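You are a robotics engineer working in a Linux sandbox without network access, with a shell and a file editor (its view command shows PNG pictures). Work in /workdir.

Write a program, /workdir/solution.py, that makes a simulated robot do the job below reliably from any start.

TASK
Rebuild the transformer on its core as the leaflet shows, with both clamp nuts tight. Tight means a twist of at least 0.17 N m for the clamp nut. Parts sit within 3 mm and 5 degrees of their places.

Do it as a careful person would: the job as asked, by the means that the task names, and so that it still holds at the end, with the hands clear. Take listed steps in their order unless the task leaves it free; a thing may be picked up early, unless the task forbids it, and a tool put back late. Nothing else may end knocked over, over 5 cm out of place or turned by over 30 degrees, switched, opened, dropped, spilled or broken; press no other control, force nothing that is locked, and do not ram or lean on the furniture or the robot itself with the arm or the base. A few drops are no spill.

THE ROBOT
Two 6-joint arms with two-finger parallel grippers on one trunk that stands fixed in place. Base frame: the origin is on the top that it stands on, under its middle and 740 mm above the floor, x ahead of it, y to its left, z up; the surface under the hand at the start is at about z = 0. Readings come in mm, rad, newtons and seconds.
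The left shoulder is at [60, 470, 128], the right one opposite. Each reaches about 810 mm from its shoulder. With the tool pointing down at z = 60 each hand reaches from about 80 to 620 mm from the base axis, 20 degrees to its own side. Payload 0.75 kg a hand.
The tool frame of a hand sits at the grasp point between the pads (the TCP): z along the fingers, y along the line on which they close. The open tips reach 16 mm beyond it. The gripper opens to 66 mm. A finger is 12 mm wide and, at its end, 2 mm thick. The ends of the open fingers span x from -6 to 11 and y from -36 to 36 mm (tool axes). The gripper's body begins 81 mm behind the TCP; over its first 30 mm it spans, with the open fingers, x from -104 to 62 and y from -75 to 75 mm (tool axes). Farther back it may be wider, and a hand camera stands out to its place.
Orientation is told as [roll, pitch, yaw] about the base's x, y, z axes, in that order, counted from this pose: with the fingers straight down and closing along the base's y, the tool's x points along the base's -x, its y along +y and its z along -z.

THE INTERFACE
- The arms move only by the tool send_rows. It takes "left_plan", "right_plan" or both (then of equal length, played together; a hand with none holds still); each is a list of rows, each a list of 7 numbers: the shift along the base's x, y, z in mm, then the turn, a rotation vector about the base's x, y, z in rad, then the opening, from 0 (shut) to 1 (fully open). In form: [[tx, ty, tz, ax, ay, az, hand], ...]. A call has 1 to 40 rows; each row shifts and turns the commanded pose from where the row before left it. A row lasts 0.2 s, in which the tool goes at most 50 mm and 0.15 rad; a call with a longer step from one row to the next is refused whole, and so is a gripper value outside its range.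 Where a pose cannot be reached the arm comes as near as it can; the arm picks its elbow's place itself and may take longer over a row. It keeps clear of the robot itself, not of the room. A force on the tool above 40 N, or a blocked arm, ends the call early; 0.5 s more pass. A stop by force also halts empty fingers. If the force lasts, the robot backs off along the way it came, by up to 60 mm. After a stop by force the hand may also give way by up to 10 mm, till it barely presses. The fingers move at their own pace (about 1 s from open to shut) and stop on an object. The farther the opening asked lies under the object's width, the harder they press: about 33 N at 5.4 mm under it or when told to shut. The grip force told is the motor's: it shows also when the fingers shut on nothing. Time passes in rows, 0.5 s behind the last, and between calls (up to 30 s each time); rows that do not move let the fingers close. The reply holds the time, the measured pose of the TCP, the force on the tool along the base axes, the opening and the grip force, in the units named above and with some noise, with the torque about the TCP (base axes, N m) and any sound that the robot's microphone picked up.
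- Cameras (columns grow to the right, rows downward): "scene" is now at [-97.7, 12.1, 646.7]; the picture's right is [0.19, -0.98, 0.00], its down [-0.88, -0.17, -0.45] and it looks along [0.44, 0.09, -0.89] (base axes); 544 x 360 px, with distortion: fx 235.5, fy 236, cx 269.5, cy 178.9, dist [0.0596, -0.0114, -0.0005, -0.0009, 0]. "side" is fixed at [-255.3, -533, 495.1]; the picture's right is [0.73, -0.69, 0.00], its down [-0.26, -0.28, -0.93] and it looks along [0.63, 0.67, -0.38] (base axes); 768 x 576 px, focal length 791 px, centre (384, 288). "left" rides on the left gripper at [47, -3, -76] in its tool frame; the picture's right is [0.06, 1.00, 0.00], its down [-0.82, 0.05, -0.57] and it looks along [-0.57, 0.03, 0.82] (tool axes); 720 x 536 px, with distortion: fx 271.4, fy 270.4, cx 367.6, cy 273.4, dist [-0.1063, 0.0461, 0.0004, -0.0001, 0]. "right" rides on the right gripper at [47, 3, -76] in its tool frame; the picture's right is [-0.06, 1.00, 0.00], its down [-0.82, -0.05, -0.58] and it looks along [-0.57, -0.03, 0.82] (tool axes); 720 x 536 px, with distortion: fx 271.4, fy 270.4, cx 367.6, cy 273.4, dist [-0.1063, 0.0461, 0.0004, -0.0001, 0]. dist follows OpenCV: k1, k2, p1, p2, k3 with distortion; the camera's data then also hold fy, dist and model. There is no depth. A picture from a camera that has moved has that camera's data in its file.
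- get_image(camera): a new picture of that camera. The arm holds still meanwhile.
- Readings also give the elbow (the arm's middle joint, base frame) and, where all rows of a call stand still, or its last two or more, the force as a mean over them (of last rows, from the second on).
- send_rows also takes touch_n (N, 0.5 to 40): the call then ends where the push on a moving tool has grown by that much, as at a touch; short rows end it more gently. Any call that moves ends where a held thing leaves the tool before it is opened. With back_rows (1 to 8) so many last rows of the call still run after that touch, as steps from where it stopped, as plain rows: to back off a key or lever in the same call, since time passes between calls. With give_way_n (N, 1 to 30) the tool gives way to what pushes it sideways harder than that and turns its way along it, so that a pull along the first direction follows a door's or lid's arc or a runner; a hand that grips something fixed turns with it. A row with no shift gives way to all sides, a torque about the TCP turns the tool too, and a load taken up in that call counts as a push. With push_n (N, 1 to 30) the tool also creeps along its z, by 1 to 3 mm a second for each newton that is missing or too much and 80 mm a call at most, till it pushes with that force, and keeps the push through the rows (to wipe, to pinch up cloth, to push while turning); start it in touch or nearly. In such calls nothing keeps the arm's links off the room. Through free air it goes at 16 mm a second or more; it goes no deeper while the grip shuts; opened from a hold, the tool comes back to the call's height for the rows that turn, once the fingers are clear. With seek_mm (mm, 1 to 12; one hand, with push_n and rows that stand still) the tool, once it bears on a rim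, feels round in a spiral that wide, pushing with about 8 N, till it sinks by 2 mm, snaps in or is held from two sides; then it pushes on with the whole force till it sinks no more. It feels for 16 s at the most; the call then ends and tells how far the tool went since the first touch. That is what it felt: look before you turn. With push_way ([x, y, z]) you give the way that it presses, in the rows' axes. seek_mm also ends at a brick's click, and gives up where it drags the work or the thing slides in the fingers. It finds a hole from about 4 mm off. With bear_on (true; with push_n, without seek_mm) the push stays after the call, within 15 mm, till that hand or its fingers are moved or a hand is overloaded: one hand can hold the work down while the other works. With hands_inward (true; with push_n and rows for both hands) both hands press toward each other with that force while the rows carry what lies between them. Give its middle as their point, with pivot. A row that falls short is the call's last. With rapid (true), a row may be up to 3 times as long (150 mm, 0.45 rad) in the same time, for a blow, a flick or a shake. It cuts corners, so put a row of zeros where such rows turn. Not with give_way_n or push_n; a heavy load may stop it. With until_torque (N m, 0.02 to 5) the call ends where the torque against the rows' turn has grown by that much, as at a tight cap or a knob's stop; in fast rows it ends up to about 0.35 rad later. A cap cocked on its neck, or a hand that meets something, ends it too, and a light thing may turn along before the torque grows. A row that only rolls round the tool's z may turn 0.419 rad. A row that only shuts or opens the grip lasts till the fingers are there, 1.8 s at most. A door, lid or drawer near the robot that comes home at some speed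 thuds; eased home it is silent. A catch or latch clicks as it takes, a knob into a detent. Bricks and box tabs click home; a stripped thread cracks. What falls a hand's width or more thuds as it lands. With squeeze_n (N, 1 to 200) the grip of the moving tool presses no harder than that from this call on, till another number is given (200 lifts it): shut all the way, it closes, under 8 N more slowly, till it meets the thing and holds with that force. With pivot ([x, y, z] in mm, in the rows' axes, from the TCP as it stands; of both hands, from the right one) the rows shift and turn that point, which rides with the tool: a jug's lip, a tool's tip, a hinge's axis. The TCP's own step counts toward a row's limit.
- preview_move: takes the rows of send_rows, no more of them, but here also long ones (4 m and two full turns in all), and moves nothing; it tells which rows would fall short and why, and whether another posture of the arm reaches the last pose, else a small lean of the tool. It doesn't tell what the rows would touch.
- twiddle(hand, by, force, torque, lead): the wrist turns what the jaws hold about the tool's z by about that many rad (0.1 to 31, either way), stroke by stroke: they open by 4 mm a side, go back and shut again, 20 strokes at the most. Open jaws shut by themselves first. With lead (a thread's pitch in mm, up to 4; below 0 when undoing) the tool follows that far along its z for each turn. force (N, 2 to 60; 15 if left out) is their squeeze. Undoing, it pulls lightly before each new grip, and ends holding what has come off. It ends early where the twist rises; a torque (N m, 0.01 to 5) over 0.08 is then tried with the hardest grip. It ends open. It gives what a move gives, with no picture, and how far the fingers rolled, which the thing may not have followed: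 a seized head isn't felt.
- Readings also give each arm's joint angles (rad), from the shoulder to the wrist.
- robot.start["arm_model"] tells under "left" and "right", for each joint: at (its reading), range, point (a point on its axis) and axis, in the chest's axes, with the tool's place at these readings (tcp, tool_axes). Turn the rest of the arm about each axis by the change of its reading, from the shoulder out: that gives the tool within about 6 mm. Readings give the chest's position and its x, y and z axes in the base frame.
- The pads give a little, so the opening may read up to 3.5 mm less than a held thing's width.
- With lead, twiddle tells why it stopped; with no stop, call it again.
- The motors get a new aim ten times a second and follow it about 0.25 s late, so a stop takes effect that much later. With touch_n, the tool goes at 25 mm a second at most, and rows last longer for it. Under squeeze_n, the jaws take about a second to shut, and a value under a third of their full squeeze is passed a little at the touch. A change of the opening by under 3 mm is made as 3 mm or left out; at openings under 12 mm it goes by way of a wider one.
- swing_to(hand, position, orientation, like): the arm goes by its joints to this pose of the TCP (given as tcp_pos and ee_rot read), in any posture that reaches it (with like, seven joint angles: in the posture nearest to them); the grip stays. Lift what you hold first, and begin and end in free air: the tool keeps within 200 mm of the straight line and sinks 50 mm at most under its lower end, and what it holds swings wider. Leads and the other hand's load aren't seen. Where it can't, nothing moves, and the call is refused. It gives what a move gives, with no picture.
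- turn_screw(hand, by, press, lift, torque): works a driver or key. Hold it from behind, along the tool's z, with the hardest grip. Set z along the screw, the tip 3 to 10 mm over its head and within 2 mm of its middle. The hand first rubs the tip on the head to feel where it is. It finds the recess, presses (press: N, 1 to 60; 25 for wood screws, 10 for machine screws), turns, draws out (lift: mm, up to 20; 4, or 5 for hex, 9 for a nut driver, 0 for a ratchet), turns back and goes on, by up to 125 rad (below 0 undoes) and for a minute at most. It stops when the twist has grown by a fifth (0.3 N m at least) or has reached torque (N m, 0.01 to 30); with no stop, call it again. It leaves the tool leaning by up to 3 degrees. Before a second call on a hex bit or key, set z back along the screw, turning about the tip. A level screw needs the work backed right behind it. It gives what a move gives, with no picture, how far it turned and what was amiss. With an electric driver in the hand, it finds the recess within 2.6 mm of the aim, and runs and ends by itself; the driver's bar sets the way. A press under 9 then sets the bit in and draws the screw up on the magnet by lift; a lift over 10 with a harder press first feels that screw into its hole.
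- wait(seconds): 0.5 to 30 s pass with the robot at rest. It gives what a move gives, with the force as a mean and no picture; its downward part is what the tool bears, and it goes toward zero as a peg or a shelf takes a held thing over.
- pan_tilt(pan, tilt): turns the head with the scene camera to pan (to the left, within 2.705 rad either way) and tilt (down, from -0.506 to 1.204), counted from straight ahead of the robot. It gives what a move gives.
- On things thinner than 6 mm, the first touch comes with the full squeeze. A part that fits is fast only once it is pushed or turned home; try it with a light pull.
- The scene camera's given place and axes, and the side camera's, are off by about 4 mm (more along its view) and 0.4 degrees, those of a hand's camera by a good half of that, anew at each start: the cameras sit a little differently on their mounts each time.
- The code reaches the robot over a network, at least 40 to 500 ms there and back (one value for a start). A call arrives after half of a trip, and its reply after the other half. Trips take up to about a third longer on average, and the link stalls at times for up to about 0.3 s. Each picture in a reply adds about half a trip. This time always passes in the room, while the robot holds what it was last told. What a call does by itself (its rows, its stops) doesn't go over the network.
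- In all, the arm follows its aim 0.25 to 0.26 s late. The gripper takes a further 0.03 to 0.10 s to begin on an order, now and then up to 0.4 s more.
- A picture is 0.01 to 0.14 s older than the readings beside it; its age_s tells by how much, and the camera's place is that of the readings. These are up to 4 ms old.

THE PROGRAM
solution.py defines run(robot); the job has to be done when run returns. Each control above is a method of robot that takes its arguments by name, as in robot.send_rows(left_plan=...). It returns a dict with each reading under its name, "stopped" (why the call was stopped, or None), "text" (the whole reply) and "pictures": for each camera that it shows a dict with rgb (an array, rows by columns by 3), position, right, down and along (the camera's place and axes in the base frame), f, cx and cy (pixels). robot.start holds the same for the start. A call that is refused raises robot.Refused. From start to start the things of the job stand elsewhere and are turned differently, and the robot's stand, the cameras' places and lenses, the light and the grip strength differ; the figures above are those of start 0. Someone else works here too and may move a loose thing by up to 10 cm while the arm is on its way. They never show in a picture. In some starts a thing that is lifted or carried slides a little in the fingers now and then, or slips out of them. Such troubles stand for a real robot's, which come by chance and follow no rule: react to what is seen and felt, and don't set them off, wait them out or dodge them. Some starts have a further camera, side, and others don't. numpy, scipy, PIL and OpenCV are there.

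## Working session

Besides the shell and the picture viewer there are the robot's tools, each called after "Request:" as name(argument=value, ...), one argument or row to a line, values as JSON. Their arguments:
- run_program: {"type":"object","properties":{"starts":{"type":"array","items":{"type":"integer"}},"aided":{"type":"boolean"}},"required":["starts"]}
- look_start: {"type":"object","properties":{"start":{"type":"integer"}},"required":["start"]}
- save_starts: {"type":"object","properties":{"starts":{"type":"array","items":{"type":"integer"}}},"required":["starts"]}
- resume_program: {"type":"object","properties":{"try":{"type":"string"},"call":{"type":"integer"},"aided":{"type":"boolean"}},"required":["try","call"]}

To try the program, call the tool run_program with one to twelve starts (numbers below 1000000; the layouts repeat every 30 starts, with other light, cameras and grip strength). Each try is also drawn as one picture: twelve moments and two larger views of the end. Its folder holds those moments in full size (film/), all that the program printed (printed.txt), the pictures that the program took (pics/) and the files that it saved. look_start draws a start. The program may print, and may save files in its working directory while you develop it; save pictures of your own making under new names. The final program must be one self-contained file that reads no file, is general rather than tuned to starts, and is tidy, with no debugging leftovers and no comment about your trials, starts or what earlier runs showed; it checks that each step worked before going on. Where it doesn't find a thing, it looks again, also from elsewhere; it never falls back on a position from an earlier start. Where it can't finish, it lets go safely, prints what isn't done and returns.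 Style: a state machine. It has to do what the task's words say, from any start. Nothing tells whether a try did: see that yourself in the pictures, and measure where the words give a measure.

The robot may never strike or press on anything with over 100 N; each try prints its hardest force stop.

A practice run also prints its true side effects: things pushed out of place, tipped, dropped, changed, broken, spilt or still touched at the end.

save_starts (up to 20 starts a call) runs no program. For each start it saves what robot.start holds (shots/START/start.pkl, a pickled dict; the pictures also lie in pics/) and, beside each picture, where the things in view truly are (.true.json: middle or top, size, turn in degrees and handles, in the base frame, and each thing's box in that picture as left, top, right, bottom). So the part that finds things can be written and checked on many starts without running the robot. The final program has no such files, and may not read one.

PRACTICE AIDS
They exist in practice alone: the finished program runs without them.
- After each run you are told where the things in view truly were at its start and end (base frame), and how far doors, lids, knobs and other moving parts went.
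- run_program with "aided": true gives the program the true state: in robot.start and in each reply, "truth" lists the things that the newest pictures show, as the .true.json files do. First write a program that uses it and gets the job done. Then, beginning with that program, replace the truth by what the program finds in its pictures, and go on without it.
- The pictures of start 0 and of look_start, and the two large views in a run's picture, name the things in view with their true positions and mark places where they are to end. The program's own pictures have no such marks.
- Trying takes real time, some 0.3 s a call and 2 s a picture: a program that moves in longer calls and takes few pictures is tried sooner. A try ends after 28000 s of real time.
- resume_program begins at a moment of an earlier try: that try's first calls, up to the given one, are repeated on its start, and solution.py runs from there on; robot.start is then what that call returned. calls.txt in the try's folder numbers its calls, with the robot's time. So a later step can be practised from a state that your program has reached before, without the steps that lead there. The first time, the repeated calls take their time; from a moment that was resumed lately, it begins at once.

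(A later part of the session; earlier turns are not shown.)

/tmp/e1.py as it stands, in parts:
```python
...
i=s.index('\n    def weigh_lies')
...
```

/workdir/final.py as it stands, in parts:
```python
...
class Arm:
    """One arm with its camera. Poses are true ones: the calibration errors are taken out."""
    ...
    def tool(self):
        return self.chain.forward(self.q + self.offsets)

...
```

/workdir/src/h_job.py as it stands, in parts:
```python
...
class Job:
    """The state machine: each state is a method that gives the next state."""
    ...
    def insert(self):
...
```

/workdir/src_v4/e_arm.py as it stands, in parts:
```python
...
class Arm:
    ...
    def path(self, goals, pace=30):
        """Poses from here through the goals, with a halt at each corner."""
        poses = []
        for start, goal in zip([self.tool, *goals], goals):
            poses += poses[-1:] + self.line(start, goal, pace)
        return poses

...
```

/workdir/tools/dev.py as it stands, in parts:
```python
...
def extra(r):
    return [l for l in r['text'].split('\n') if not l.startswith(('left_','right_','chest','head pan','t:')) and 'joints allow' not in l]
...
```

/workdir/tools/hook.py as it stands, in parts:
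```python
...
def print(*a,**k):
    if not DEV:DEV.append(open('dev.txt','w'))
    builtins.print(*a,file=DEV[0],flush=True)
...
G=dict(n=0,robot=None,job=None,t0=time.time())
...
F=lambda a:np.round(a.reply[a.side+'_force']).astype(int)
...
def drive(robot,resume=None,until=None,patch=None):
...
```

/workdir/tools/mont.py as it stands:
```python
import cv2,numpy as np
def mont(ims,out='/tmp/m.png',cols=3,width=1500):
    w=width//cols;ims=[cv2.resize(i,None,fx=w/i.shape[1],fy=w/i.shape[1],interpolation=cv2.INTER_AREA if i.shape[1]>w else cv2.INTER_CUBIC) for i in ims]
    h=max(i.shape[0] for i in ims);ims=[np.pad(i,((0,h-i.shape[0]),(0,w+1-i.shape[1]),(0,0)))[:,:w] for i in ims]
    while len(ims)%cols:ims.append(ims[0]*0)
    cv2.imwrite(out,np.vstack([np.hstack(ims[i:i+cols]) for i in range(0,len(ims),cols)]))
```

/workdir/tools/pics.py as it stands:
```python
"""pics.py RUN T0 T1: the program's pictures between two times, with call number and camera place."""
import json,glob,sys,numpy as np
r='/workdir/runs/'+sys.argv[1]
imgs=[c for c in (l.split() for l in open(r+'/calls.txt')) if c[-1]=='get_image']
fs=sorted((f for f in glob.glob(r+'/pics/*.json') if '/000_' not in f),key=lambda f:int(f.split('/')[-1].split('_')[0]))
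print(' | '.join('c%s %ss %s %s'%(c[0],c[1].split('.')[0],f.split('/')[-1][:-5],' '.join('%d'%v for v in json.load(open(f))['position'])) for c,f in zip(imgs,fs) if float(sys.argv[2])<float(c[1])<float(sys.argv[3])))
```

View /workdir/runs/058_start156/film.png

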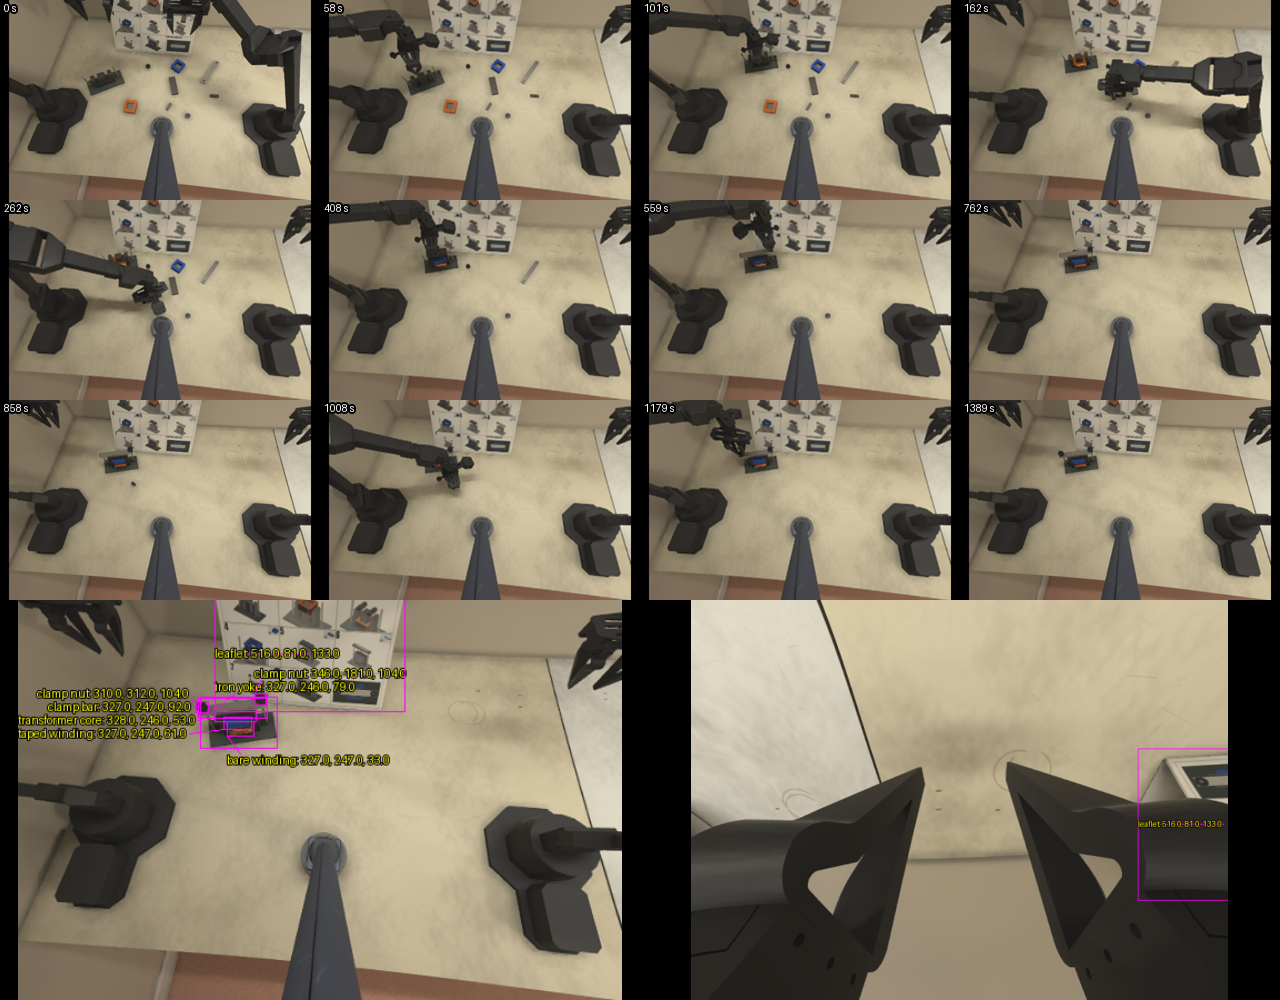

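```bash
cd /workdir && python tools/pics.py 058_start156 620 800 2>&1 | tail -30; awk '$2>660 && $2<790' runs/058_start156/calls.txt | tr '\n' ';'; echo; cat tools/hook.py
```

```text
c407 626s 452_left 368 132 217 | c421 649s 466_left 368 133 215 | c430 666s 476_left 365 133 212 | c438 675s 484_left 363 136 235 | c441 685s 487_right 66 -159 156 | c443 687s 489_right 66 -157 117 | c449 695s 496_right 148 -63 126 | c460 716s 507_left 145 18 158 | c462 718s 509_left 145 18 117 | c470 731s 518_left 262 330 226 | c472 734s 520_left 265 329 215 | c477 739s 525_left 266 329 204 | c486 750s 534_left 267 329 198 | c493 762s 541_scene -103 4 641 | c495 764s 543_left 271 341 260 | c497 767s 545_left 268 341 218 | c506 779s 554_scene -103 4 641 | c508 782s 556_left 258 297 260 | c510 785s 558_scene -103 4 641 | c512 791s 560_left 407 340 231 | c514 796s 562_left 323 418 226
427 661.2 s send_rows;428 662.3 s send_rows;429 666.1 s send_rows;430 666.3 s get_image;431 668.1 s send_rows;432 669.1 s send_rows;433 670.2 s send_rows;434 671.6 s send_rows;435 672.7 s send_rows;436 673.9 s send_rows;437 675.1 s send_rows;438 675.3 s get_image;439 680.4 s send_rows;440 685.0 s send_rows;441 685.2 s get_image;442 686.9 s send_rows;443 687.0 s get_image;444 688.6 s send_rows;445 689.7 s send_rows;446 690.7 s send_rows;447 692.1 s send_rows;448 695.0 s send_rows;449 695.1 s get_image;450 696.7 s send_rows;451 697.8 s send_rows;452 699.0 s send_rows;453 700.3 s send_rows;454 701.5 s send_rows;455 702.5 s send_rows;456 703.8 s send_rows;457 704.9 s send_rows;458 710.6 s send_rows;459 716.8 s send_rows;460 716.9 s get_image;461 718.6 s send_rows;462 718.8 s get_image;463 720.3 s send_rows;464 721.4 s send_rows;465 722.4 s send_rows;466 723.4 s send_rows;467 724.5 s send_rows;468 725.9 s send_rows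;469 731.7 s send_rows;470 731.9 s get_image;471 734.1 s send_rows;472 734.2 s get_image;473 736.4 s send_rows;474 737.5 s send_rows;475 738.5 s send_rows;476 739.5 s send_rows;477 739.7 s get_image;478 741.9 s send_rows;479 743.0 s send_rows;480 744.2 s send_rows;481 745.3 s send_rows;482 746.5 s send_rows;483 747.8 s send_rows;484 749.0 s send_rows;485 750.3 s send_rows;486 750.5 s get_image;487 753.2 s send_rows;488 754.9 s send_rows;489 756.0 s send_rows;490 757.6 s send_rows;491 759.1 s send_rows;492 762.2 s send_rows;493 762.3 s get_image;494 764.6 s send_rows;495 764.8 s get_image;496 767.0 s send_rows;497 767.2 s get_image;498 769.3 s send_rows;499 770.3 s send_rows;500 771.4 s send_rows;501 773.0 s send_rows;502 774.1 s send_rows;503 775.9 s send_rows;504 777.4 s send_rows;505 779.4 s send_rows;506 779.6 s get_image;507 781.8 s send_rows;508 782.0 s get_image;509 784.8 s send_rows;510 785.0 s get_image;
"""Development wrapper: logs, overlays and checkpoints round the job."""
import lib,time
from lib import *
np.set_printoptions(suppress=True,linewidth=200,precision=2)
import builtins
DEV=[]
def print(*a,**k):
    if not DEV:DEV.append(open('dev.txt','w'))
    builtins.print(*a,file=DEV[0],flush=True)
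def both(*a,**k):
    print('!!',*a);builtins.print('c%d'%G['robot'].n,*a)
lib.print=both
K=np.array([1,1,1,57.3,57.3,57.3])
G=dict(n=0,robot=None,job=None,t0=time.time())
NAME={id(s):k for k,s in SHAPES.items()}
_search=lib.search
def search(view,shape,T,free,others=(),attached=(),**k):
    f=_search(view,shape,T,free,others,attached,**k);G['n']+=1
    name=NAME.get(id(shape)) or [k for k,s in SHAPES.items() if s.edges.shape==shape.edges.shape and s.solids[0][1]==shape.solids[0][1]+0] or 'fingers'
    if not isinstance(name,str):name=name[0]
    cv2.imwrite('v%03d_%s.jpg'%(G['n'],name.replace(' ','')),draw(view,[f]))
    pickle.dump((G['n'],G['robot'].n,name,view.camera,T,free,[(NAME.get(id(s),s),P) for s,P in others],[(NAME.get(id(s),s),P) for s,P in attached],f.pose,f.score),G['fits']);G['fits'].flush()
    print('    v%03d c%d %s s%.2f n%d chi%.0f'%(G['n'],G['robot'].n,name,f.score,f.count,f.amounts@f.amounts),(difference(f.pose,T)*K).round(1))
    return f
lib.search=search
def wrapm(cls,name,after):
    fn=getattr(cls,name)
    def w(self,*a,**k):
        n=G['robot'].n;r=fn(self,*a,**k);after(self,r,G['robot'].n-n,*a,**k);return r
    setattr(cls,name,w)
F=lambda a:np.round(a.reply[a.side+'_force']).astype(int)
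wrapm(Arm,'move',lambda a,r,n,*g,**k:print('    move',g[-1][:3,3].round().astype(int),'err',(difference(g[-1],a.tool)*K).round(1),'F',F(a),[e for e in extra(a.reply) if 'so far' not in e] or ''))
wrapm(Arm,'nudge',lambda a,r,n,g,p,*x,**k:print('    nudge',r,n,'calls',(apply(g,p)-apply(a.tool,p)).round(2),(difference(g,a.tool)*K)[3:].round(1)))
def tr(a):
    t=a.reply.get('truth') or []
    return ' '.join('%s %d/%d/%d'%(x['name'][-3:],x['centre'][2],x['yaw'],x['tilt']) for x in t if x['name'][-3:] in('nut','ore','bar') and x['centre'][2]>20)
wrapm(Job,'regrip',lambda j,r,n,a,nut,*x:print('    nut on core',j.on_core(nut)[:3,3].round(2),'gap %.2f'%nut.gap))
def off(a):
    j=G['job'];p=j.world.load(a)
    return (difference(j.on_core(p),j.trip.target)*K).round(1) if p and j.trip.seat and j.trip.target is not None else a.tool[:3,3].round(1)
wrapm(Arm,'dip',lambda a,r,n,d:print('    dip %.1f'%r,off(a),'F',F(a)))
wrapm(Arm,'roll',lambda a,r,n,*x,**k:print('    roll',np.round(x,2),'STOP' if r else '','at %.2f'%a.rolled,a.tool[:3,3].round(1),'F',F(a),'tw %.2f lead %.3f'%(a.twist,abs(a.chain.solve(a.aim)[5]-a.q[5])),tr(a),'op',a.opening,[e for e in extra(a.reply) if 'so far' not in e and 'stopped in' not in e] or ''))
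wrapm(Arm,'press',lambda a,r,n,f:print('    press',n,'calls',a.tool[:3,3].round(1),'F',F(a),'lead',((a.chain.solve(a.aim)-a.q)*1000).round(),'tilt',np.degrees(a.tool[2,:2]).round(1)))
wrapm(Arm,'close',lambda a,r,n,w:print('    closed',r,a.opening,a.reply[a.side+'_finger_force']))
wrapm(Job,'look_at_work',lambda j,r,n,a:print('    part vs seat',off(a)))
wrapm(Job,'judge',lambda j,r,n,p,s:print('    judge',p.kind,r,(difference(p.riding if p.carrier is j.world.core else j.on_core(p),flat_pose(s.x,0,0,s.z))*K)[:3].round(1)))
_scan=lib.scan
def scan(S,kind,place,B):
    t0=time.time();r=_scan(S,kind,place,B);G['n']+=1;m=apply(r[2],SHAPES[r[1]].middle);j=G['job']
    ims=[]
    for s in S[::2]:
        p=s.view.project(m).astype(int);lo=np.clip(p-110,0,s.view.size-220);ims.append(draw(s.view,[Outline(s.view,SHAPES[r[1]],r[2],s.bodies)],1.5,(*lo,220,220)))
    cv2.imwrite('v%03d_scan.jpg'%G['n'],np.hstack(ims))
    T=[t for a in j.world.arms for t in (a.reply.get('truth') or []) if KIND.get(t['name'])==kind]
    t=min(T,key=lambda t:norm(m-t['centre'])) if T else None
    both('scan v%03d'%G['n'],kind,np.round(place).astype(int),'->',r[1],'%.3f'%r[0],m.round().astype(int),'tilt %.0f'%np.degrees(lean_of(r[2])),'truth',t and (t['centre'],t['tilt']))
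    return r
lib.scan=scan
def quick(job):
    def run_nut(self):
        _, arm, nut, _, _, seat, _ = self.trip
        arm.roll(ROLL_LIMIT-arm.rolled,until_torque=0.1);self.regrip(arm,nut,-ROLL_LIMIT-arm.rolled,3.3);arm.roll(2.8,until_torque=0.1);nut.tight=True;nut.gap=0;arm.relax()
        return self.let_go(nut.on_stud)
    Job.run_nut=run_nut;Nut.is_high=False;lib.MOST_TROUBLES=16
def attach(job,robot):
    job.world.robot=robot
    for a in job.world.arms:a.robot=robot
def drive(robot,resume=None,until=None,patch=None):
    robot=G['robot']=Log(robot);G['fits']=open('fits.pkl','wb')
    if resume:
        job,robot.n=pickle.load(open('/workdir/runs/%s.pkl'%resume,'rb'));attach(job,robot)
        for t in (job.world.leaflet,job.world.core,*job.world.parts):t.__dict__.pop('shape',0);t.__dict__.setdefault('lie',t.kind);t.__dict__.setdefault('fallen',False);t.__dict__.setdefault('tight',False);t.__dict__.setdefault('rest',np.eye(4));t.__dict__.setdefault('searched',[]);t.__dict__.setdefault('last_seen',np.zeros(2))
        for k,v in dict(trips=0,reviews=0,shaken=False).items():job.__dict__.setdefault(k,v)
        for a in job.world.arms:a.read(robot.start);a.__dict__.setdefault('free_trim',np.zeros(6));a.roll_sign=np.sign(a.chain.axes[5]@a.chain.tool[:3,2])
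    else: job=Job(robot)
    G['job']=job
    if patch:patch(job)
    while job.state is not State.END and not (until and until(job)):
        t=job.trip
        if job.state.name not in('PLAN',):
            attach(job,None)
            st=job.world.stand;pickle.dump((job,robot.n),open('ck%d_%s.pkl'%(robot.n,job.state.name),'wb'));attach(job,robot)
        print('==',job.state.name,'call',robot.n,'%.0fs'%(time.time()-G['t0']),'t=%.0f'%max(a.reply['t'] for a in job.world.arms),(t.arm.side,t.thing.lie,'slide'*t.sliding,t.thing.pose[:2,3].round(),'lean %.0f'%np.degrees(lean_of(t.thing.pose@t.grasp.pose)),'askew'*bool(t.thing.askew),'w%d/%d'%(t.grasp.width,t.grasp.opening),'seat' if t.seat else t.target[:2,3].round(),'%.1f'%t.cost) if job.state.name=='TAKE' else '')
        job.advance()
    job.report();builtins.print('real %.0f s'%(time.time()-G['t0']))
    return job
def nyaw(j):
    arm=j.trip.arm;S=j.core_seen@pose((j.trip.seat.x,0,104));T=arm.reply.get('truth') or []
    ny=[t['yaw'] for t in T if 'nut' in t['name'] and norm(np.array(t['centre'])-S[:3,3])<25];c=[t['yaw'] for t in T if 'core' in t['name']]
    return (ny[0]-c[0]+720)%360 if ny and c else -1
def wander(j):
    return apply(inverse(j.trip.arm.tool),(j.core_seen@j.trip.thing.on_stud)[:3,3])[0]-GRIP_POINT[0]
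_roll=Arm.roll;G['rolls']=[]
def roll(a,*x,**k):
    j=G['job'];r0=a.rolled;r=_roll(a,*x,**k)
    if j.state.name in('TIGHTEN','RUN_NUT') and k.get('pace'):G['rolls'].append('%d:%.2f'%(nyaw(j),a.twist)+('S%.0f'%np.degrees(a.rolled-r0) if r else ''))
    return r
Arm.roll=roll
def stroke(j,r,n,a,nut,*x):
    print('  STROKE',a.side,'sq%.0f'%a.reply[a.side+'_finger_force'],x or 'pressed',' '.join(G['rolls']),'w%.1f'%wander(j),'z%.1f'%apply(inverse(j.core_seen),apply(a.tool,GRIP_POINT))[2],'%d calls'%n);G['rolls'].clear()
wrapm(Job,'turn_to',stroke)
wrapm(Job,'turn_pressed',stroke)
```

```bash
cd /workdir && python - <<'EOF'
import cv2,numpy as np
d='runs/058_start156/pics/'
ims=[cv2.imread(d+n+'.png') for n in ('520_left','525_left','534_left','543_left','545_left','556_left')]
ims=[cv2.resize(i[120:420,190:550],None,fx=1.2,fy=1.2) for i in ims]
cv2.imwrite('view/n156.png',np.vstack([np.hstack(ims[:3]),np.hstack(ims[3:])]))
EOF
ls runs/057*/ | head -20; cat runs/057_start126/solution.py | head -30
```

```text
runs/057_start102/:
calls.txt
ck0_SURVEY.pkl
ck11_CALIBRATE.pkl
ck20_TAKE.pkl
ck29_SLIDE.pkl
ck3_CALIBRATE.pkl
ck44_TAKE.pkl
ck44_VERIFY.pkl
ck56_CARRY.pkl
ck59_ALIGN.pkl
ck65_INSERT.pkl
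ck82_CHECK.pkl
dev.txt
film
film.png
fits.pkl
log.pkl
pics
printed.txt
"""Runs the job till the first two parts are seated, and prints the drag's moves."""
import sys; sys.path.insert(0,'/workdir/tools')
from hook import *
import hook,builtins
def run(robot):
    wrapm(Arm,'move',lambda a,r,n,*g,**k:G['job'].state.name=='SLIDE' and builtins.print('err',(difference(g[-1],a.tool)*K).round().astype(int),'F',F(a),end='; '))
    Job.report=lambda j:None
    drive(robot,until=lambda j:len(j.open_seats())<=(5 if abs(j.world.leaflet.pose[0,3]-415)<15 else 7) and j.state.name=='PLAN')
```

View /workdir/view/n156.png

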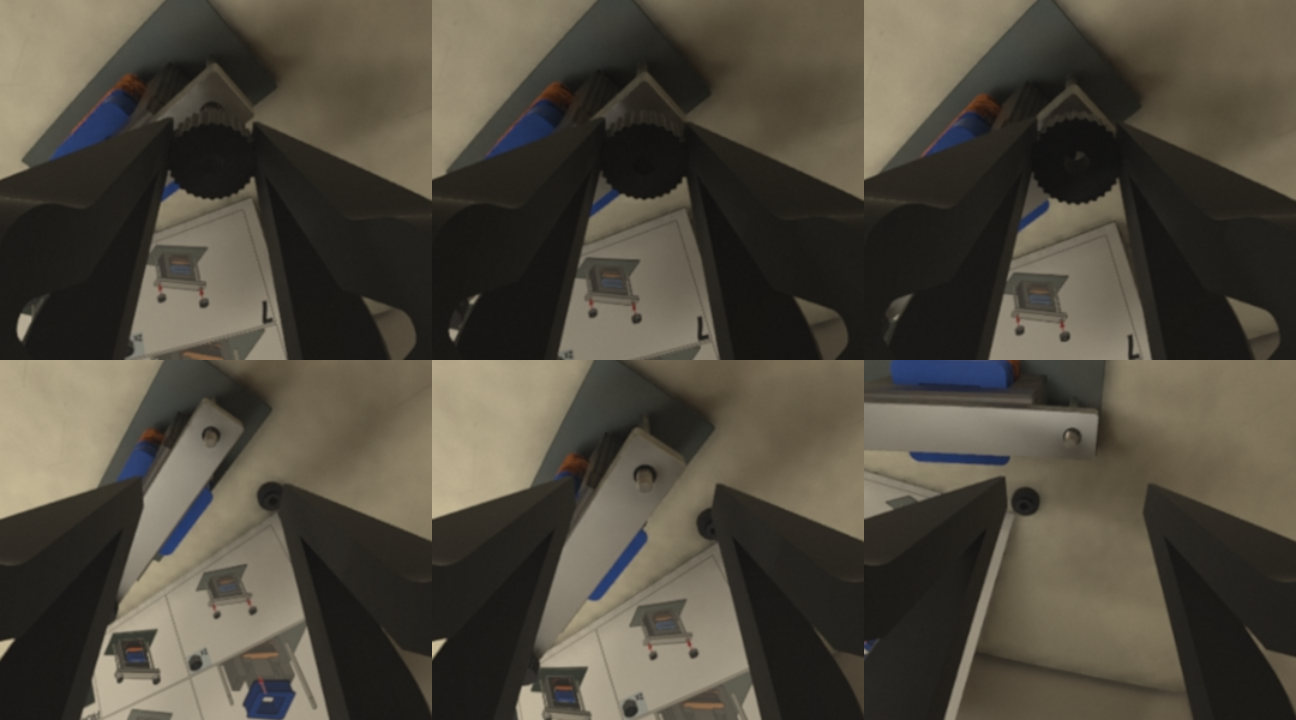

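```bash
cd /workdir && cat tools/lib.py | head -40; cat > solution.py <<'EOF'
"""Replays a try up to the recovery, with the replies printed."""
import sys; sys.path.insert(0,'/workdir/tools')
from hook import *
import hook,builtins
def run(robot):
    _read=Arm.read
    def read(a,reply):
        _read(a,reply)
        if G['robot'] and 484<=G['robot'].n<=493 and a.side=='left':builtins.print(G['robot'].n,a.tool[:3,3].round(1),'F',F(a),'op',a.opening,reply['left_finger_force'],'roll %.2f'%a.rolled,repr(reply.get('stopped')),extra(reply))
    Arm.read=read
    Job.report=lambda j:None
    drive(robot,until=lambda j:G['robot'].n>493)
EOF
```

```text
import glob,sys
sys.path.insert(0,'/workdir/tools')
from common import *
from dev import *
from mont import mont
for _f in sorted(glob.glob('/workdir/src/*.py')):
    exec(compile(open(_f).read(),_f,'exec'))
def draw(view,fits,scale=1,box=None,g=0.6):
    im=gain(view.rgb,g)
    if box is None: box=(0,0,*view.size)
    if box=='auto':
        px=np.vstack([(f.outline if hasattr(f,'outline') else f).pixels for f in fits]); lo=np.maximum(px.min(0)-15,0).astype(int);hi=np.minimum(px.max(0)+15,view.size).astype(int);box=(*lo,*(hi-lo))
    x,y,w,h=box
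    if scale>20: scale=scale/max(w,h)
    im=cv2.resize(im[y:y+h,x:x+w],None,fx=scale,fy=scale,interpolation=cv2.INTER_CUBIC)
    for f in fits:
        if hasattr(f,'outline'):
            if not f.count: continue
            px=view.project(apply(f.pose,f.outline.local));sup=f.support if len(f.support)==len(px) else np.zeros(len(px))
        else: px=f.pixels;sup=np.ones(len(px))
        for p,s in zip(px,sup):
            q=(p-[x,y]+0.5)*scale-0.5
            cv2.circle(im,(int(round(q[0]*4)),int(round(q[1]*4))),3,(0,255,0) if s>0.4 else (0,0,255),-1,cv2.LINE_AA,2)
    return im
def tpose(t): return flat_pose(t['centre'][0],t['centre'][1],rad(t['yaw']),t['foot_top_z'][0])
def rpose(r,h): return pose(r[h+'_tcp_pos'],rmat(r[h+'_ee_rot']))
KIND={'transformer core':'core','bare winding':'bare winding','taped winding':'taped winding','iron yoke':'yoke','clamp bar':'clamp bar','small iron shunt':'shunt','clamp nut':'nut','leaflet':'leaflet'}
def fits(run):
    """Replays the searches of a run: yields (n, name, view, T, free, others, attached, pose, score)."""
    L=readlog('runs/'+run);f=open('runs/'+run+'/fits.pkl','rb');calls=[x for x in L if x[0] not in('start','note')];off=None
    sh=lambda l:[(SHAPES[s] if isinstance(s,str) else s,P) for s,P in l]
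    while True:
        try:n,c,name,cam,T,free,o,a,P,sc=pickle.load(f)
        except EOFError:return
        if name=='fingers':off=0;continue
        if off is None: off=c-1-[i for i,x in enumerate(calls) if x[0]=='get_image' and x[1]['camera']!='scene'][0]
        k,kw,r=calls[c-1-off];v=View(r['pictures'][kw['camera']]);v.camera=cam;v.reply=r
        yield n,name,v,T,free,sh(o),sh(a),P,sc
```

Request:
run_program(
  starts=[156],
)

```text
start 156: the program ran to its end; ended at 737 s after 496 calls; force stops 0; side effects: tf nut0 is still touched; picture: runs/059_start156/film.png
truly, at the start (base frame, mm): transformer core middle [214.0, 305.0, 53.0], turned -61.0 degrees; bare winding middle [94.0, 158.0, 10.0], turned 177.0 degrees; taped winding middle [340.0, -61.0, 10.0], turned 146.0 degrees; iron yoke middle [222.0, -42.0, 8.0], turned 14.0 degrees; clamp bar middle [321.0, -232.0, 5.0], turned -31.0 degrees; small iron shunt middle [185.0, -247.0, 5.0], turned -179.0 degrees; small iron shunt middle [110.0, -26.0, 5.0], turned -118.0 degrees; clamp nut middle [71.0, -116.0, 7.0], turned 129.0 degrees; clamp nut middle [326.0, 99.0, 7.0], turned -65.0 degrees; leaflet middle [516.0, 81.0, 133.0], turned -90.0 degrees
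truly, at the end (base frame, mm): transformer core middle [320.0, 245.0, 53.0], turned -79.0 degrees; bare winding middle [320.0, 245.0, 33.0], turned 101.0 degrees; taped winding middle [320.0, 245.0, 61.0], turned 101.0 degrees; iron yoke middle [320.0, 245.0, 79.0], turned -79.0 degrees; clamp bar middle [319.0, 245.0, 92.0], turned 101.0 degrees; small iron shunt middle [325.0, 221.0, 47.0], turned 101.0 degrees; small iron shunt middle [316.0, 267.0, 47.0], turned -79.0 degrees; clamp nut middle [307.0, 311.0, 110.0], turned 50.0 degrees; clamp nut middle [333.0, 178.0, 104.0], turned 34.0 degrees; leaflet middle [516.0, 81.0, 133.0], turned -90.0 degrees
485 [300.1 312.3 133.9] F [ 1 -1  4] op 23.0 25.9 roll -0.23 None []
486 [300.5 312.4 132.2] F [2 0 4] op 23.0 26.1 roll -0.23 None []
487 [300.5 312.5 130.7] F [-1  0  2] op 23.0 25.6 roll -0.23 None []
489 [299.9 311.9 130.1] F [0 1 2] op 23.0 26.3 roll -0.23 None []
490 [299.9 312.  129.9] F [-1  0  1] op 23.0 26.1 roll -0.23 None []
491 [300.1 311.7 129.8] F [2 0 3] op 23.0 25.4 roll -0.23 None []
492 [300.4 311.7 127.5] F [-2  0  0] op 23.0 26.1 roll -0.23 None []
493 [300.3 311.8 125.6] F [-2  1  1] op 23.0 25.7 roll -0.23 None []
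real 685 s
```

```bash
cd /workdir && cmp final.py runs/058_start156/solution.py && echo "final.py is the version of run 058" ; cat > solution.py <<'EOF'
"""Prints the reply of the call at which the try is resumed, and takes pictures."""
def run(robot):
    print(robot.start.get("stopped"), "|", robot.start["text"][:900])
    robot.get_image(camera="left")
    r = robot.wait(seconds=1)
    print(r["text"][:500])
EOF
```

```text
final.py is the version of run 058
```

Request:
resume_program(
  try="058_start156",
  call=487,
)

```text
start 156: the program ran to its end; ended at 755 s after 2 calls; force stops 0; side effects: tf core is still touched; picture: runs/060_start156/film.png
truly, at the start (base frame, mm): transformer core middle [214.0, 305.0, 53.0], turned -61.0 degrees; bare winding middle [94.0, 158.0, 10.0], turned 177.0 degrees; taped winding middle [340.0, -61.0, 10.0], turned 146.0 degrees; iron yoke middle [222.0, -42.0, 8.0], turned 14.0 degrees; clamp bar middle [321.0, -232.0, 5.0], turned -31.0 degrees; small iron shunt middle [185.0, -247.0, 5.0], turned -179.0 degrees; small iron shunt middle [110.0, -26.0, 5.0], turned -118.0 degrees; clamp nut middle [71.0, -116.0, 7.0], turned 129.0 degrees; clamp nut middle [326.0, 99.0, 7.0], turned -65.0 degrees; leaflet middle [516.0, 81.0, 133.0], turned -90.0 degrees
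truly, at the end (base frame, mm): 
stopped in row 3 (left hand): the held thing left the tool; the commanded pose is now the measured one | t: 753.2
left_tcp_pos: [310.4, 309.0, 119.9]
left_ee_rot: [0.0, 0.023, -1.388]
left_force: [-2.7, 1.4, -0.7]
left_wrist_torque: [-0.07, -0.19, 0.0]
left_opening: 5.1
left_finger_force: 26.0
left_joint angles: [0.581, -0.12, 0.0, 2.079, -0.017, 1.199, -0.801]
left_elbow: [78.9, 456.9, 433.1]
right_tcp_pos: [328.7, -451.9, 228.9]
right_ee_rot: [-0.008, -0.018, 0.038]
right_force: [1.9, 0.0, 1.7]
right_wrist_torque: [0.01, 0.16, -0.02]
right_opening: 42.1
right_finger_force: 0.1
right_joint angles: [0.073, -0.307, 0.0, 1.89, -0.009, 1.543, 0.035]
right_elbow: [25.9, -473.0, 432.0]
left joints allow a turn about the tool's z of: [2.269, -3.84]
chest position: [-0.0, -0.0, 128.1]
chest axes: [[1.0, 0.0, 0.0], [0.0, 1.0, 0.0], [0.0, 0.0, 1.0]]
head pan, tilt: [0.086, 1.201]
stopped in row 3 (left hand): the held thing left the tool; the commanded pose is now the measured one
t: 755.1
left_tcp_pos: [310.4, 309.0, 119.9]
left_ee_rot: [0.0, 0.023, -1.388]
left_force: [-2.8, 1.9, -0.8]
left_mean force: [-2.68, 1.89, -0.84]
left_wrist_torque: [-0.09, -0.17, -0.03]
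left_opening: 5.1
left_finger_force: 26.1
left_joint angles: [0.581, -0.12, 0.0, 2.079, -0.017, 1.199, -0.801]
left_elbow: [78.9, 456.9, 433.1]
right_tcp_pos: [328.7, -451.9, 228.8]
right_ee_rot: [-0.008, -0.018, 0.038]
right_force: [1.3, 0.2, 0.7]
right_mean force: [1.52, 0.1, 1.31]
right_wrist_torque: [-0.01,
```

```bash
cd /workdir && cp final.py solution.py && cmp solution.py runs/058_start156/solution.py && python -m py_compile solution.py && echo restored
```

```text
restored
```

Request:
run_program(
  starts=[122,123,124,125,127,128,129,130,131,132,133,134],
)

```text
start 122: the program ran to its end; ended at 1085 s after 644 calls; force stops 0; side effects: none; picture: runs/061_start122/film.png
truly, at the start (base frame, mm): transformer core middle [299.0, 0.0, 53.0], turned -21.0 degrees; bare winding middle [289.0, 270.0, 10.0], turned 89.0 degrees; taped winding middle [325.0, -157.0, 10.0], turned 153.0 degrees; iron yoke middle [413.0, 276.0, 8.0], turned 43.0 degrees; clamp bar middle [464.0, 48.0, 5.0], turned -84.0 degrees; small iron shunt middle [317.0, -267.0, 5.0], turned -66.0 degrees; small iron shunt middle [514.0, -195.0, 5.0], turned -131.0 degrees; clamp nut middle [335.0, 198.0, 7.0], turned -46.0 degrees; clamp nut middle [233.0, -109.0, 7.0], turned -4.0 degrees; leaflet middle [654.0, 57.0, 133.0], turned -88.0 degrees
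truly, at the end (base frame, mm): transformer core middle [299.0, -3.0, 53.0], turned -24.0 degrees; bare winding middle [298.0, -3.0, 33.0], turned 156.0 degrees; taped winding middle [299.0, -3.0, 61.0], turned 156.0 degrees; iron yoke middle [299.0, -3.0, 79.0], turned -24.0 degrees; clamp bar middle [299.0, -3.0, 92.0], turned 156.0 degrees; small iron shunt middle [278.0, 7.0, 47.0], turned 156.0 degrees; small iron shunt middle [321.0, -12.0, 47.0], turned 155.0 degrees; clamp nut middle [237.0, 25.0, 104.0], turned 155.0 degrees; clamp nut middle [361.0, -31.0, 104.0], turned -60.0 degrees
TAKE: the taped winding isn't where it was
Done: all parts are seated and both nuts are tight.

start 123: the program ran to its end; ended at 1088 s after 751 calls; force stops 0; side effects: none; picture: runs/061_start123/film.png
truly, at the start (base frame, mm): transformer core middle [301.0, 23.0, 53.0], turned -178.0 degrees; bare winding middle [376.0, 168.0, 10.0], turned -32.0 degrees; taped winding middle [389.0, -149.0, 10.0], turned -169.0 degrees; iron yoke middle [530.0, 16.0, 8.0], turned 82.0 degrees; clamp bar middle [444.0, 21.0, 5.0], turned -94.0 degrees; small iron shunt middle [259.0, -252.0, 5.0], turned 104.0 degrees; small iron shunt middle [483.0, -103.0, 5.0], turned 54.0 degrees; clamp nut middle [227.0, 102.0, 7.0], turned -104.0 degrees; clamp nut middle [152.0, 16.0, 7.0], turned -13.0 degrees; leaflet middle [676.0, 102.0, 133.0], turned -88.0 degrees
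truly, at the end (base frame, mm): transformer core middle [302.0, 29.0, 53.0], turned -175.0 degrees; bare winding middle [303.0, 29.0, 33.0], turned 5.0 degrees; taped winding middle [303.0, 30.0, 61.0], turned -175.0 degrees; iron yoke middle [303.0, 28.0, 79.0], turned -176.0 degrees; clamp bar middle [303.0, 29.0, 92.0], turned -175.0 degrees; small iron shunt middle [278.0, 27.0, 47.0], turned 4.0 degrees; small iron shunt middle [327.0, 30.0, 47.0], turned 5.0 degrees; clamp nut middle [235.0, 23.0, 104.0], turned -130.0 degrees; clamp nut middle [370.0, 35.0, 104.0], turned 6.0 degrees
TAKE: the yoke isn't where it was
Done: all parts are seated and both nuts are tight.

start 124: the program ran to its end; ended at 1057 s after 689 calls; force stops 0; side effects: none; picture: runs/061_start124/film.png
truly, at the start (base frame, mm): transformer core middle [119.0, 184.0, 53.0], turned 154.0 degrees; bare winding middle [332.0, 239.0, 10.0], turned -144.0 degrees; taped winding middle [243.0, -172.0, 10.0], turned -27.0 degrees; iron yoke middle [142.0, 14.0, 8.0], turned -112.0 degrees; clamp bar middle [379.0, 58.0, 5.0], turned -99.0 degrees; small iron shunt middle [56.0, -87.0, 5.0], turned 60.0 degrees; small iron shunt middle [304.0, -73.0, 5.0], turned -122.0 degrees; clamp nut middle [404.0, 206.0, 7.0], turned 82.0 degrees; clamp nut middle [389.0, -207.0, 7.0], turned -54.0 degrees; leaflet middle [538.0, 57.0, 133.0], turned -90.0 degrees
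truly, at the end (base frame, mm): transformer core middle [127.0, 164.0, 53.0], turned 160.0 degrees; bare winding middle [127.0, 164.0, 33.0], turned 160.0 degrees; taped winding middle [127.0, 164.0, 61.0], turned 160.0 degrees; iron yoke middle [128.0, 164.0, 79.0], turned -20.0 degrees; clamp bar middle [126.0, 164.0, 92.0], turned -20.0 degrees; small iron shunt middle [105.0, 172.0, 47.0], turned -20.0 degrees; small iron shunt middle [150.0, 155.0, 47.0], turned -20.0 degrees; clamp nut middle [191.0, 141.0, 104.0], turned 69.0 degrees; clamp nut middle [63.0, 187.0, 104.0], turned 162.0 degrees
TAKE: the shunt isn't where it was
Done: all parts are seated and both nuts are tight.

start 125: the program ran to its end; ended at 1159 s after 759 calls; force stops 0; side effects: none; picture: runs/061_start125/film.png
truly, at the start (base frame, mm): transformer core middle [391.0, 15.0, 53.0], turned 81.0 degrees; bare winding middle [419.0, 222.0, 10.0], turned 86.0 degrees; taped winding middle [202.0, -103.0, 10.0], turned -105.0 degrees; iron yoke middle [290.0, 232.0, 8.0], turned 137.0 degrees; clamp bar middle [523.0, 203.0, 5.0], turned 93.0 degrees; small iron shunt middle [284.0, -103.0, 5.0], turned 82.0 degrees; small iron shunt middle [358.0, -302.0, 5.0], turned 152.0 degrees; clamp nut middle [223.0, 62.0, 7.0], turned -82.0 degrees; clamp nut middle [419.0, -242.0, 7.0], turned -168.0 degrees; leaflet middle [605.0, -137.0, 133.0], turned -87.0 degrees
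truly, at the end (base frame, mm): transformer core middle [362.0, 42.0, 53.0], turned 83.0 degrees; bare winding middle [362.0, 43.0, 33.0], turned 83.0 degrees; taped winding middle [362.0, 42.0, 61.0], turned -97.0 degrees; iron yoke middle [361.0, 42.0, 79.0], turned 83.0 degrees; clamp bar middle [362.0, 42.0, 92.0], turned 83.0 degrees; small iron shunt middle [359.0, 19.0, 47.0], turned 83.0 degrees; small iron shunt middle [365.0, 65.0, 47.0], turned 83.0 degrees; clamp nut middle [370.0, 110.0, 104.0], turned 150.0 degrees; clamp nut middle [354.0, -25.0, 104.0], turned -160.0 degrees; leaflet middle [605.0, -137.0, 133.0], turned -87.0 degrees
TAKE: the bare winding isn't where it was
CARRY: the part slipped out of the fingers
Done: all parts are seated and both nuts are tight.

start 127: the program ran to its end; ended at 1228 s after 822 calls; force stops 0; side effects: none; picture: runs/061_start127/film.png
truly, at the start (base frame, mm): transformer core middle [388.0, 51.0, 53.0], turned 91.0 degrees; bare winding middle [347.0, 229.0, 10.0], turned 132.0 degrees; taped winding middle [496.0, 103.0, 10.0], turned -167.0 degrees; iron yoke middle [374.0, -107.0, 8.0], turned 101.0 degrees; clamp bar middle [166.0, -40.0, 5.0], turned 76.0 degrees; small iron shunt middle [421.0, -209.0, 5.0], turned -159.0 degrees; small iron shunt middle [276.0, 108.0, 5.0], turned 148.0 degrees; clamp nut middle [497.0, -5.0, 7.0], turned 108.0 degrees; clamp nut middle [430.0, -86.0, 7.0], turned 107.0 degrees; leaflet middle [664.0, 44.0, 133.0], turned -90.0 degrees
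truly, at the end (base frame, mm): transformer core middle [340.0, 50.0, 53.0], turned 84.0 degrees; bare winding middle [340.0, 49.0, 33.0], turned 85.0 degrees; taped winding middle [340.0, 50.0, 61.0], turned 84.0 degrees; iron yoke middle [340.0, 50.0, 79.0], turned 85.0 degrees; clamp bar middle [341.0, 49.0, 92.0], turned 85.0 degrees; small iron shunt middle [342.0, 74.0, 47.0], turned 84.0 degrees; small iron shunt middle [337.0, 25.0, 47.0], turned 85.0 degrees; clamp nut middle [347.0, 118.0, 104.0], turned -32.0 degrees; clamp nut middle [334.0, -18.0, 104.0], turned 68.0 degrees
the bare winding rests on the rim
SET_DOWN: the part slipped out of the fingers
Done: all parts are seated and both nuts are tight.

start 128: the program ran to its end; ended at 1038 s after 673 calls; force stops 0; side effects: none; picture: runs/061_start128/film.png
truly, at the start (base frame, mm): transformer core middle [360.0, 44.0, 53.0], turned -93.0 degrees; bare winding middle [376.0, 274.0, 10.0], turned 159.0 degrees; taped winding middle [216.0, -112.0, 10.0], turned -54.0 degrees; iron yoke middle [254.0, 190.0, 8.0], turned -26.0 degrees; clamp bar middle [477.0, 46.0, 5.0], turned -89.0 degrees; small iron shunt middle [274.0, 97.0, 5.0], turned 153.0 degrees; small iron shunt middle [309.0, -76.0, 5.0], turned 81.0 degrees; clamp nut middle [364.0, -88.0, 7.0], turned 2.0 degrees; clamp nut middle [475.0, -121.0, 7.0], turned 12.0 degrees; leaflet middle [632.0, 119.0, 133.0], turned -85.0 degrees
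truly, at the end (base frame, mm): transformer core middle [359.0, 44.0, 53.0], turned -93.0 degrees; bare winding middle [359.0, 44.0, 33.0], turned 87.0 degrees; taped winding middle [360.0, 43.0, 61.0], turned 87.0 degrees; iron yoke middle [359.0, 43.0, 79.0], turned -93.0 degrees; clamp bar middle [359.0, 43.0, 92.0], turned -93.0 degrees; small iron shunt middle [357.0, 19.0, 47.0], turned 87.0 degrees; small iron shunt middle [360.0, 67.0, 47.0], turned -93.0 degrees; clamp nut middle [362.0, 112.0, 104.0], turned -124.0 degrees; clamp nut middle [355.0, -24.0, 104.0], turned 26.0 degrees
Done: all parts are seated and both nuts are tight.

start 129: the program ran to its end; ended at 1426 s after 858 calls; force stops 0; side effects: none; picture: runs/061_start129/film.png
truly, at the start (base frame, mm): transformer core middle [450.0, 55.0, 53.0], turned -116.0 degrees; bare winding middle [116.0, 131.0, 10.0], turned 14.0 degrees; taped winding middle [324.0, -132.0, 10.0], turned 59.0 degrees; iron yoke middle [305.0, -18.0, 8.0], turned -106.0 degrees; clamp bar middle [140.0, -95.0, 5.0], turned 9.0 degrees; small iron shunt middle [180.0, 26.0, 5.0], turned -15.0 degrees; small iron shunt middle [470.0, -170.0, 5.0], turned -7.0 degrees; clamp nut middle [319.0, 189.0, 7.0], turned -44.0 degrees; clamp nut middle [400.0, -95.0, 7.0], turned -34.0 degrees; leaflet middle [649.0, 88.0, 133.0], turned -92.0 degrees
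truly, at the end (base frame, mm): transformer core middle [400.0, 104.0, 53.0], turned -129.0 degrees; bare winding middle [400.0, 105.0, 33.0], turned 51.0 degrees; taped winding middle [400.0, 104.0, 61.0], turned 51.0 degrees; iron yoke middle [400.0, 103.0, 79.0], turned -130.0 degrees; clamp bar middle [400.0, 103.0, 92.0], turned -129.0 degrees; small iron shunt middle [385.0, 85.0, 47.0], turned -129.0 degrees; small iron shunt middle [415.0, 122.0, 47.0], turned -129.0 degrees; clamp nut middle [357.0, 51.0, 104.0], turned -107.0 degrees; clamp nut middle [443.0, 157.0, 104.0], turned -152.0 degrees
CARRY: the part slipped out of the fingers
CARRY: the part slipped out of the fingers
CARRY: the part slipped out of the fingers
RUN_NUT: the fingers don't get hold of the nut
Done: all parts are seated and both nuts are tight.

start 130: the program ran to its end; ended at 1176 s after 683 calls; force stops 0; side effects: none; picture: runs/061_start130/film.png
truly, at the start (base frame, mm): transformer core middle [294.0, 84.0, 53.0], turned 37.0 degrees; bare winding middle [223.0, 236.0, 10.0], turned -6.0 degrees; taped winding middle [295.0, -91.0, 10.0], turned 11.0 degrees; iron yoke middle [46.0, 186.0, 8.0], turned -180.0 degrees; clamp bar middle [111.0, -29.0, 5.0], turned -105.0 degrees; small iron shunt middle [330.0, -166.0, 5.0], turned -40.0 degrees; small iron shunt middle [362.0, -235.0, 5.0], turned -124.0 degrees; clamp nut middle [99.0, 104.0, 7.0], turned 61.0 degrees; clamp nut middle [217.0, -130.0, 7.0], turned -150.0 degrees; leaflet middle [564.0, 74.0, 133.0], turned -87.0 degrees
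truly, at the end (base frame, mm): transformer core middle [290.0, 88.0, 53.0], turned 37.0 degrees; bare winding middle [290.0, 88.0, 33.0], turned -143.0 degrees; taped winding middle [290.0, 88.0, 61.0], turned 37.0 degrees; iron yoke middle [290.0, 88.0, 79.0], turned -144.0 degrees; clamp bar middle [291.0, 88.0, 92.0], turned -144.0 degrees; small iron shunt middle [271.0, 72.0, 47.0], turned -143.0 degrees; small iron shunt middle [310.0, 101.0, 47.0], turned -143.0 degrees; clamp nut middle [236.0, 47.0, 104.0], turned 65.0 degrees; clamp nut middle [345.0, 128.0, 104.0], turned 161.0 degrees
Done: all parts are seated and both nuts are tight.

start 131: the program ran to its end; ended at 1060 s after 698 calls; force stops 0; side effects: none; picture: runs/061_start131/film.png
truly, at the start (base frame, mm): transformer core middle [199.0, 36.0, 53.0], turned 120.0 degrees; bare winding middle [382.0, 316.0, 10.0], turned 123.0 degrees; taped winding middle [326.0, -166.0, 10.0], turned -19.0 degrees; iron yoke middle [159.0, 230.0, 8.0], turned -133.0 degrees; clamp bar middle [332.0, -13.0, 5.0], turned 80.0 degrees; small iron shunt middle [242.0, -148.0, 5.0], turned -71.0 degrees; small iron shunt middle [357.0, 113.0, 5.0], turned -179.0 degrees; clamp nut middle [397.0, -53.0, 7.0], turned -139.0 degrees; clamp nut middle [433.0, -239.0, 7.0], turned -33.0 degrees; leaflet middle [614.0, 60.0, 133.0], turned -92.0 degrees
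truly, at the end (base frame, mm): transformer core middle [197.0, 34.0, 53.0], turned 117.0 degrees; bare winding middle [198.0, 34.0, 33.0], turned 117.0 degrees; taped winding middle [196.0, 35.0, 61.0], turned 117.0 degrees; iron yoke middle [197.0, 34.0, 79.0], turned -63.0 degrees; clamp bar middle [197.0, 34.0, 92.0], turned 117.0 degrees; small iron shunt middle [186.0, 56.0, 47.0], turned -63.0 degrees; small iron shunt middle [208.0, 12.0, 47.0], turned 117.0 degrees; clamp nut middle [166.0, 95.0, 104.0], turned 161.0 degrees; clamp nut middle [228.0, -26.0, 104.0], turned -30.0 degrees
the taped winding rests on the rim
Done: all parts are seated and both nuts are tight.

start 132: the program ran to its end; ended at 1038 s after 739 calls; force stops 0; side effects: none; picture: runs/061_start132/film.png
truly, at the start (base frame, mm): transformer core middle [417.0, 37.0, 53.0], turned -81.0 degrees; bare winding middle [275.0, 84.0, 10.0], turned 51.0 degrees; taped winding middle [433.0, -151.0, 10.0], turned 69.0 degrees; iron yoke middle [255.0, -22.0, 8.0], turned 28.0 degrees; clamp bar middle [427.0, 293.0, 5.0], turned -27.0 degrees; small iron shunt middle [468.0, -219.0, 5.0], turned 104.0 degrees; small iron shunt middle [316.0, -128.0, 5.0], turned 39.0 degrees; clamp nut middle [512.0, 131.0, 7.0], turned -25.0 degrees; clamp nut middle [533.0, -59.0, 7.0], turned 160.0 degrees; leaflet middle [670.0, 44.0, 133.0], turned -91.0 degrees
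truly, at the end (base frame, mm): transformer core middle [370.0, 103.0, 53.0], turned -105.0 degrees; bare winding middle [371.0, 102.0, 33.0], turned 76.0 degrees; taped winding middle [370.0, 103.0, 61.0], turned -104.0 degrees; iron yoke middle [370.0, 102.0, 79.0], turned 75.0 degrees; clamp bar middle [370.0, 103.0, 92.0], turned -105.0 degrees; small iron shunt middle [375.0, 126.0, 47.0], turned 75.0 degrees; small iron shunt middle [364.0, 80.0, 47.0], turned 76.0 degrees; clamp nut middle [353.0, 37.0, 104.0], turned -70.0 degrees; clamp nut middle [387.0, 168.0, 104.0], turned 58.0 degrees
TAKE: the yoke isn't where it was
Done: all parts are seated and both nuts are tight.

start 133: the program ran to its end; ended at 963 s after 663 calls; force stops 0; side effects: none; picture: runs/061_start133/film.png
truly, at the start (base frame, mm): transformer core middle [221.0, 193.0, 53.0], turned -72.0 degrees; bare winding middle [439.0, 321.0, 10.0], turned 165.0 degrees; taped winding middle [440.0, -257.0, 10.0], turned 153.0 degrees; iron yoke middle [213.0, -113.0, 8.0], turned 140.0 degrees; clamp bar middle [365.0, 4.0, 5.0], turned 131.0 degrees; small iron shunt middle [325.0, -234.0, 5.0], turned 141.0 degrees; small iron shunt middle [231.0, 27.0, 5.0], turned 35.0 degrees; clamp nut middle [332.0, 123.0, 7.0], turned -144.0 degrees; clamp nut middle [412.0, -128.0, 7.0], turned -34.0 degrees; leaflet middle [663.0, -31.0, 133.0], turned -88.0 degrees
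truly, at the end (base frame, mm): transformer core middle [235.0, 164.0, 53.0], turned -72.0 degrees; bare winding middle [236.0, 164.0, 33.0], turned 108.0 degrees; taped winding middle [236.0, 164.0, 61.0], turned -72.0 degrees; iron yoke middle [235.0, 164.0, 79.0], turned -72.0 degrees; clamp bar middle [236.0, 164.0, 92.0], turned 108.0 degrees; small iron shunt middle [229.0, 187.0, 47.0], turned -72.0 degrees; small iron shunt middle [243.0, 142.0, 47.0], turned 108.0 degrees; clamp nut middle [256.0, 100.0, 104.0], turned -64.0 degrees; clamp nut middle [214.0, 229.0, 104.0], turned -143.0 degrees
Done: all parts are seated and both nuts are tight.

start 134: the program ran to its end; ended at 1004 s after 724 calls; force stops 0; side effects: none; picture: runs/061_start134/film.png
truly, at the start (base frame, mm): transformer core middle [341.0, 29.0, 53.0], turned -67.0 degrees; bare winding middle [360.0, 208.0, 10.0], turned 98.0 degrees; taped winding middle [354.0, -216.0, 10.0], turned 165.0 degrees; iron yoke middle [95.0, 216.0, 8.0], turned 81.0 degrees; clamp bar middle [115.0, 48.0, 5.0], turned -108.0 degrees; small iron shunt middle [255.0, -217.0, 5.0], turned 149.0 degrees; small iron shunt middle [214.0, 81.0, 5.0], turned -41.0 degrees; clamp nut middle [284.0, -138.0, 7.0], turned -126.0 degrees; clamp nut middle [209.0, -52.0, 7.0], turned 126.0 degrees; leaflet middle [574.0, 167.0, 133.0], turned -92.0 degrees
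truly, at the end (base frame, mm): transformer core middle [337.0, 29.0, 53.0], turned -68.0 degrees; bare winding middle [337.0, 29.0, 33.0], turned 111.0 degrees; taped winding middle [337.0, 30.0, 61.0], turned -68.0 degrees; iron yoke middle [337.0, 29.0, 79.0], turned 112.0 degrees; clamp bar middle [337.0, 28.0, 92.0], turned -68.0 degrees; small iron shunt middle [328.0, 51.0, 47.0], turned -68.0 degrees; small iron shunt middle [346.0, 6.0, 47.0], turned -68.0 degrees; clamp nut middle [362.0, -34.0, 104.0], turned -178.0 degrees; clamp nut middle [312.0, 92.0, 104.0], turned 19.0 degrees; leaflet middle [574.0, 167.0, 133.0], turned -92.0 degrees
the clamp bar rests on the rim
Done: all parts are seated and both nuts are tight.
```

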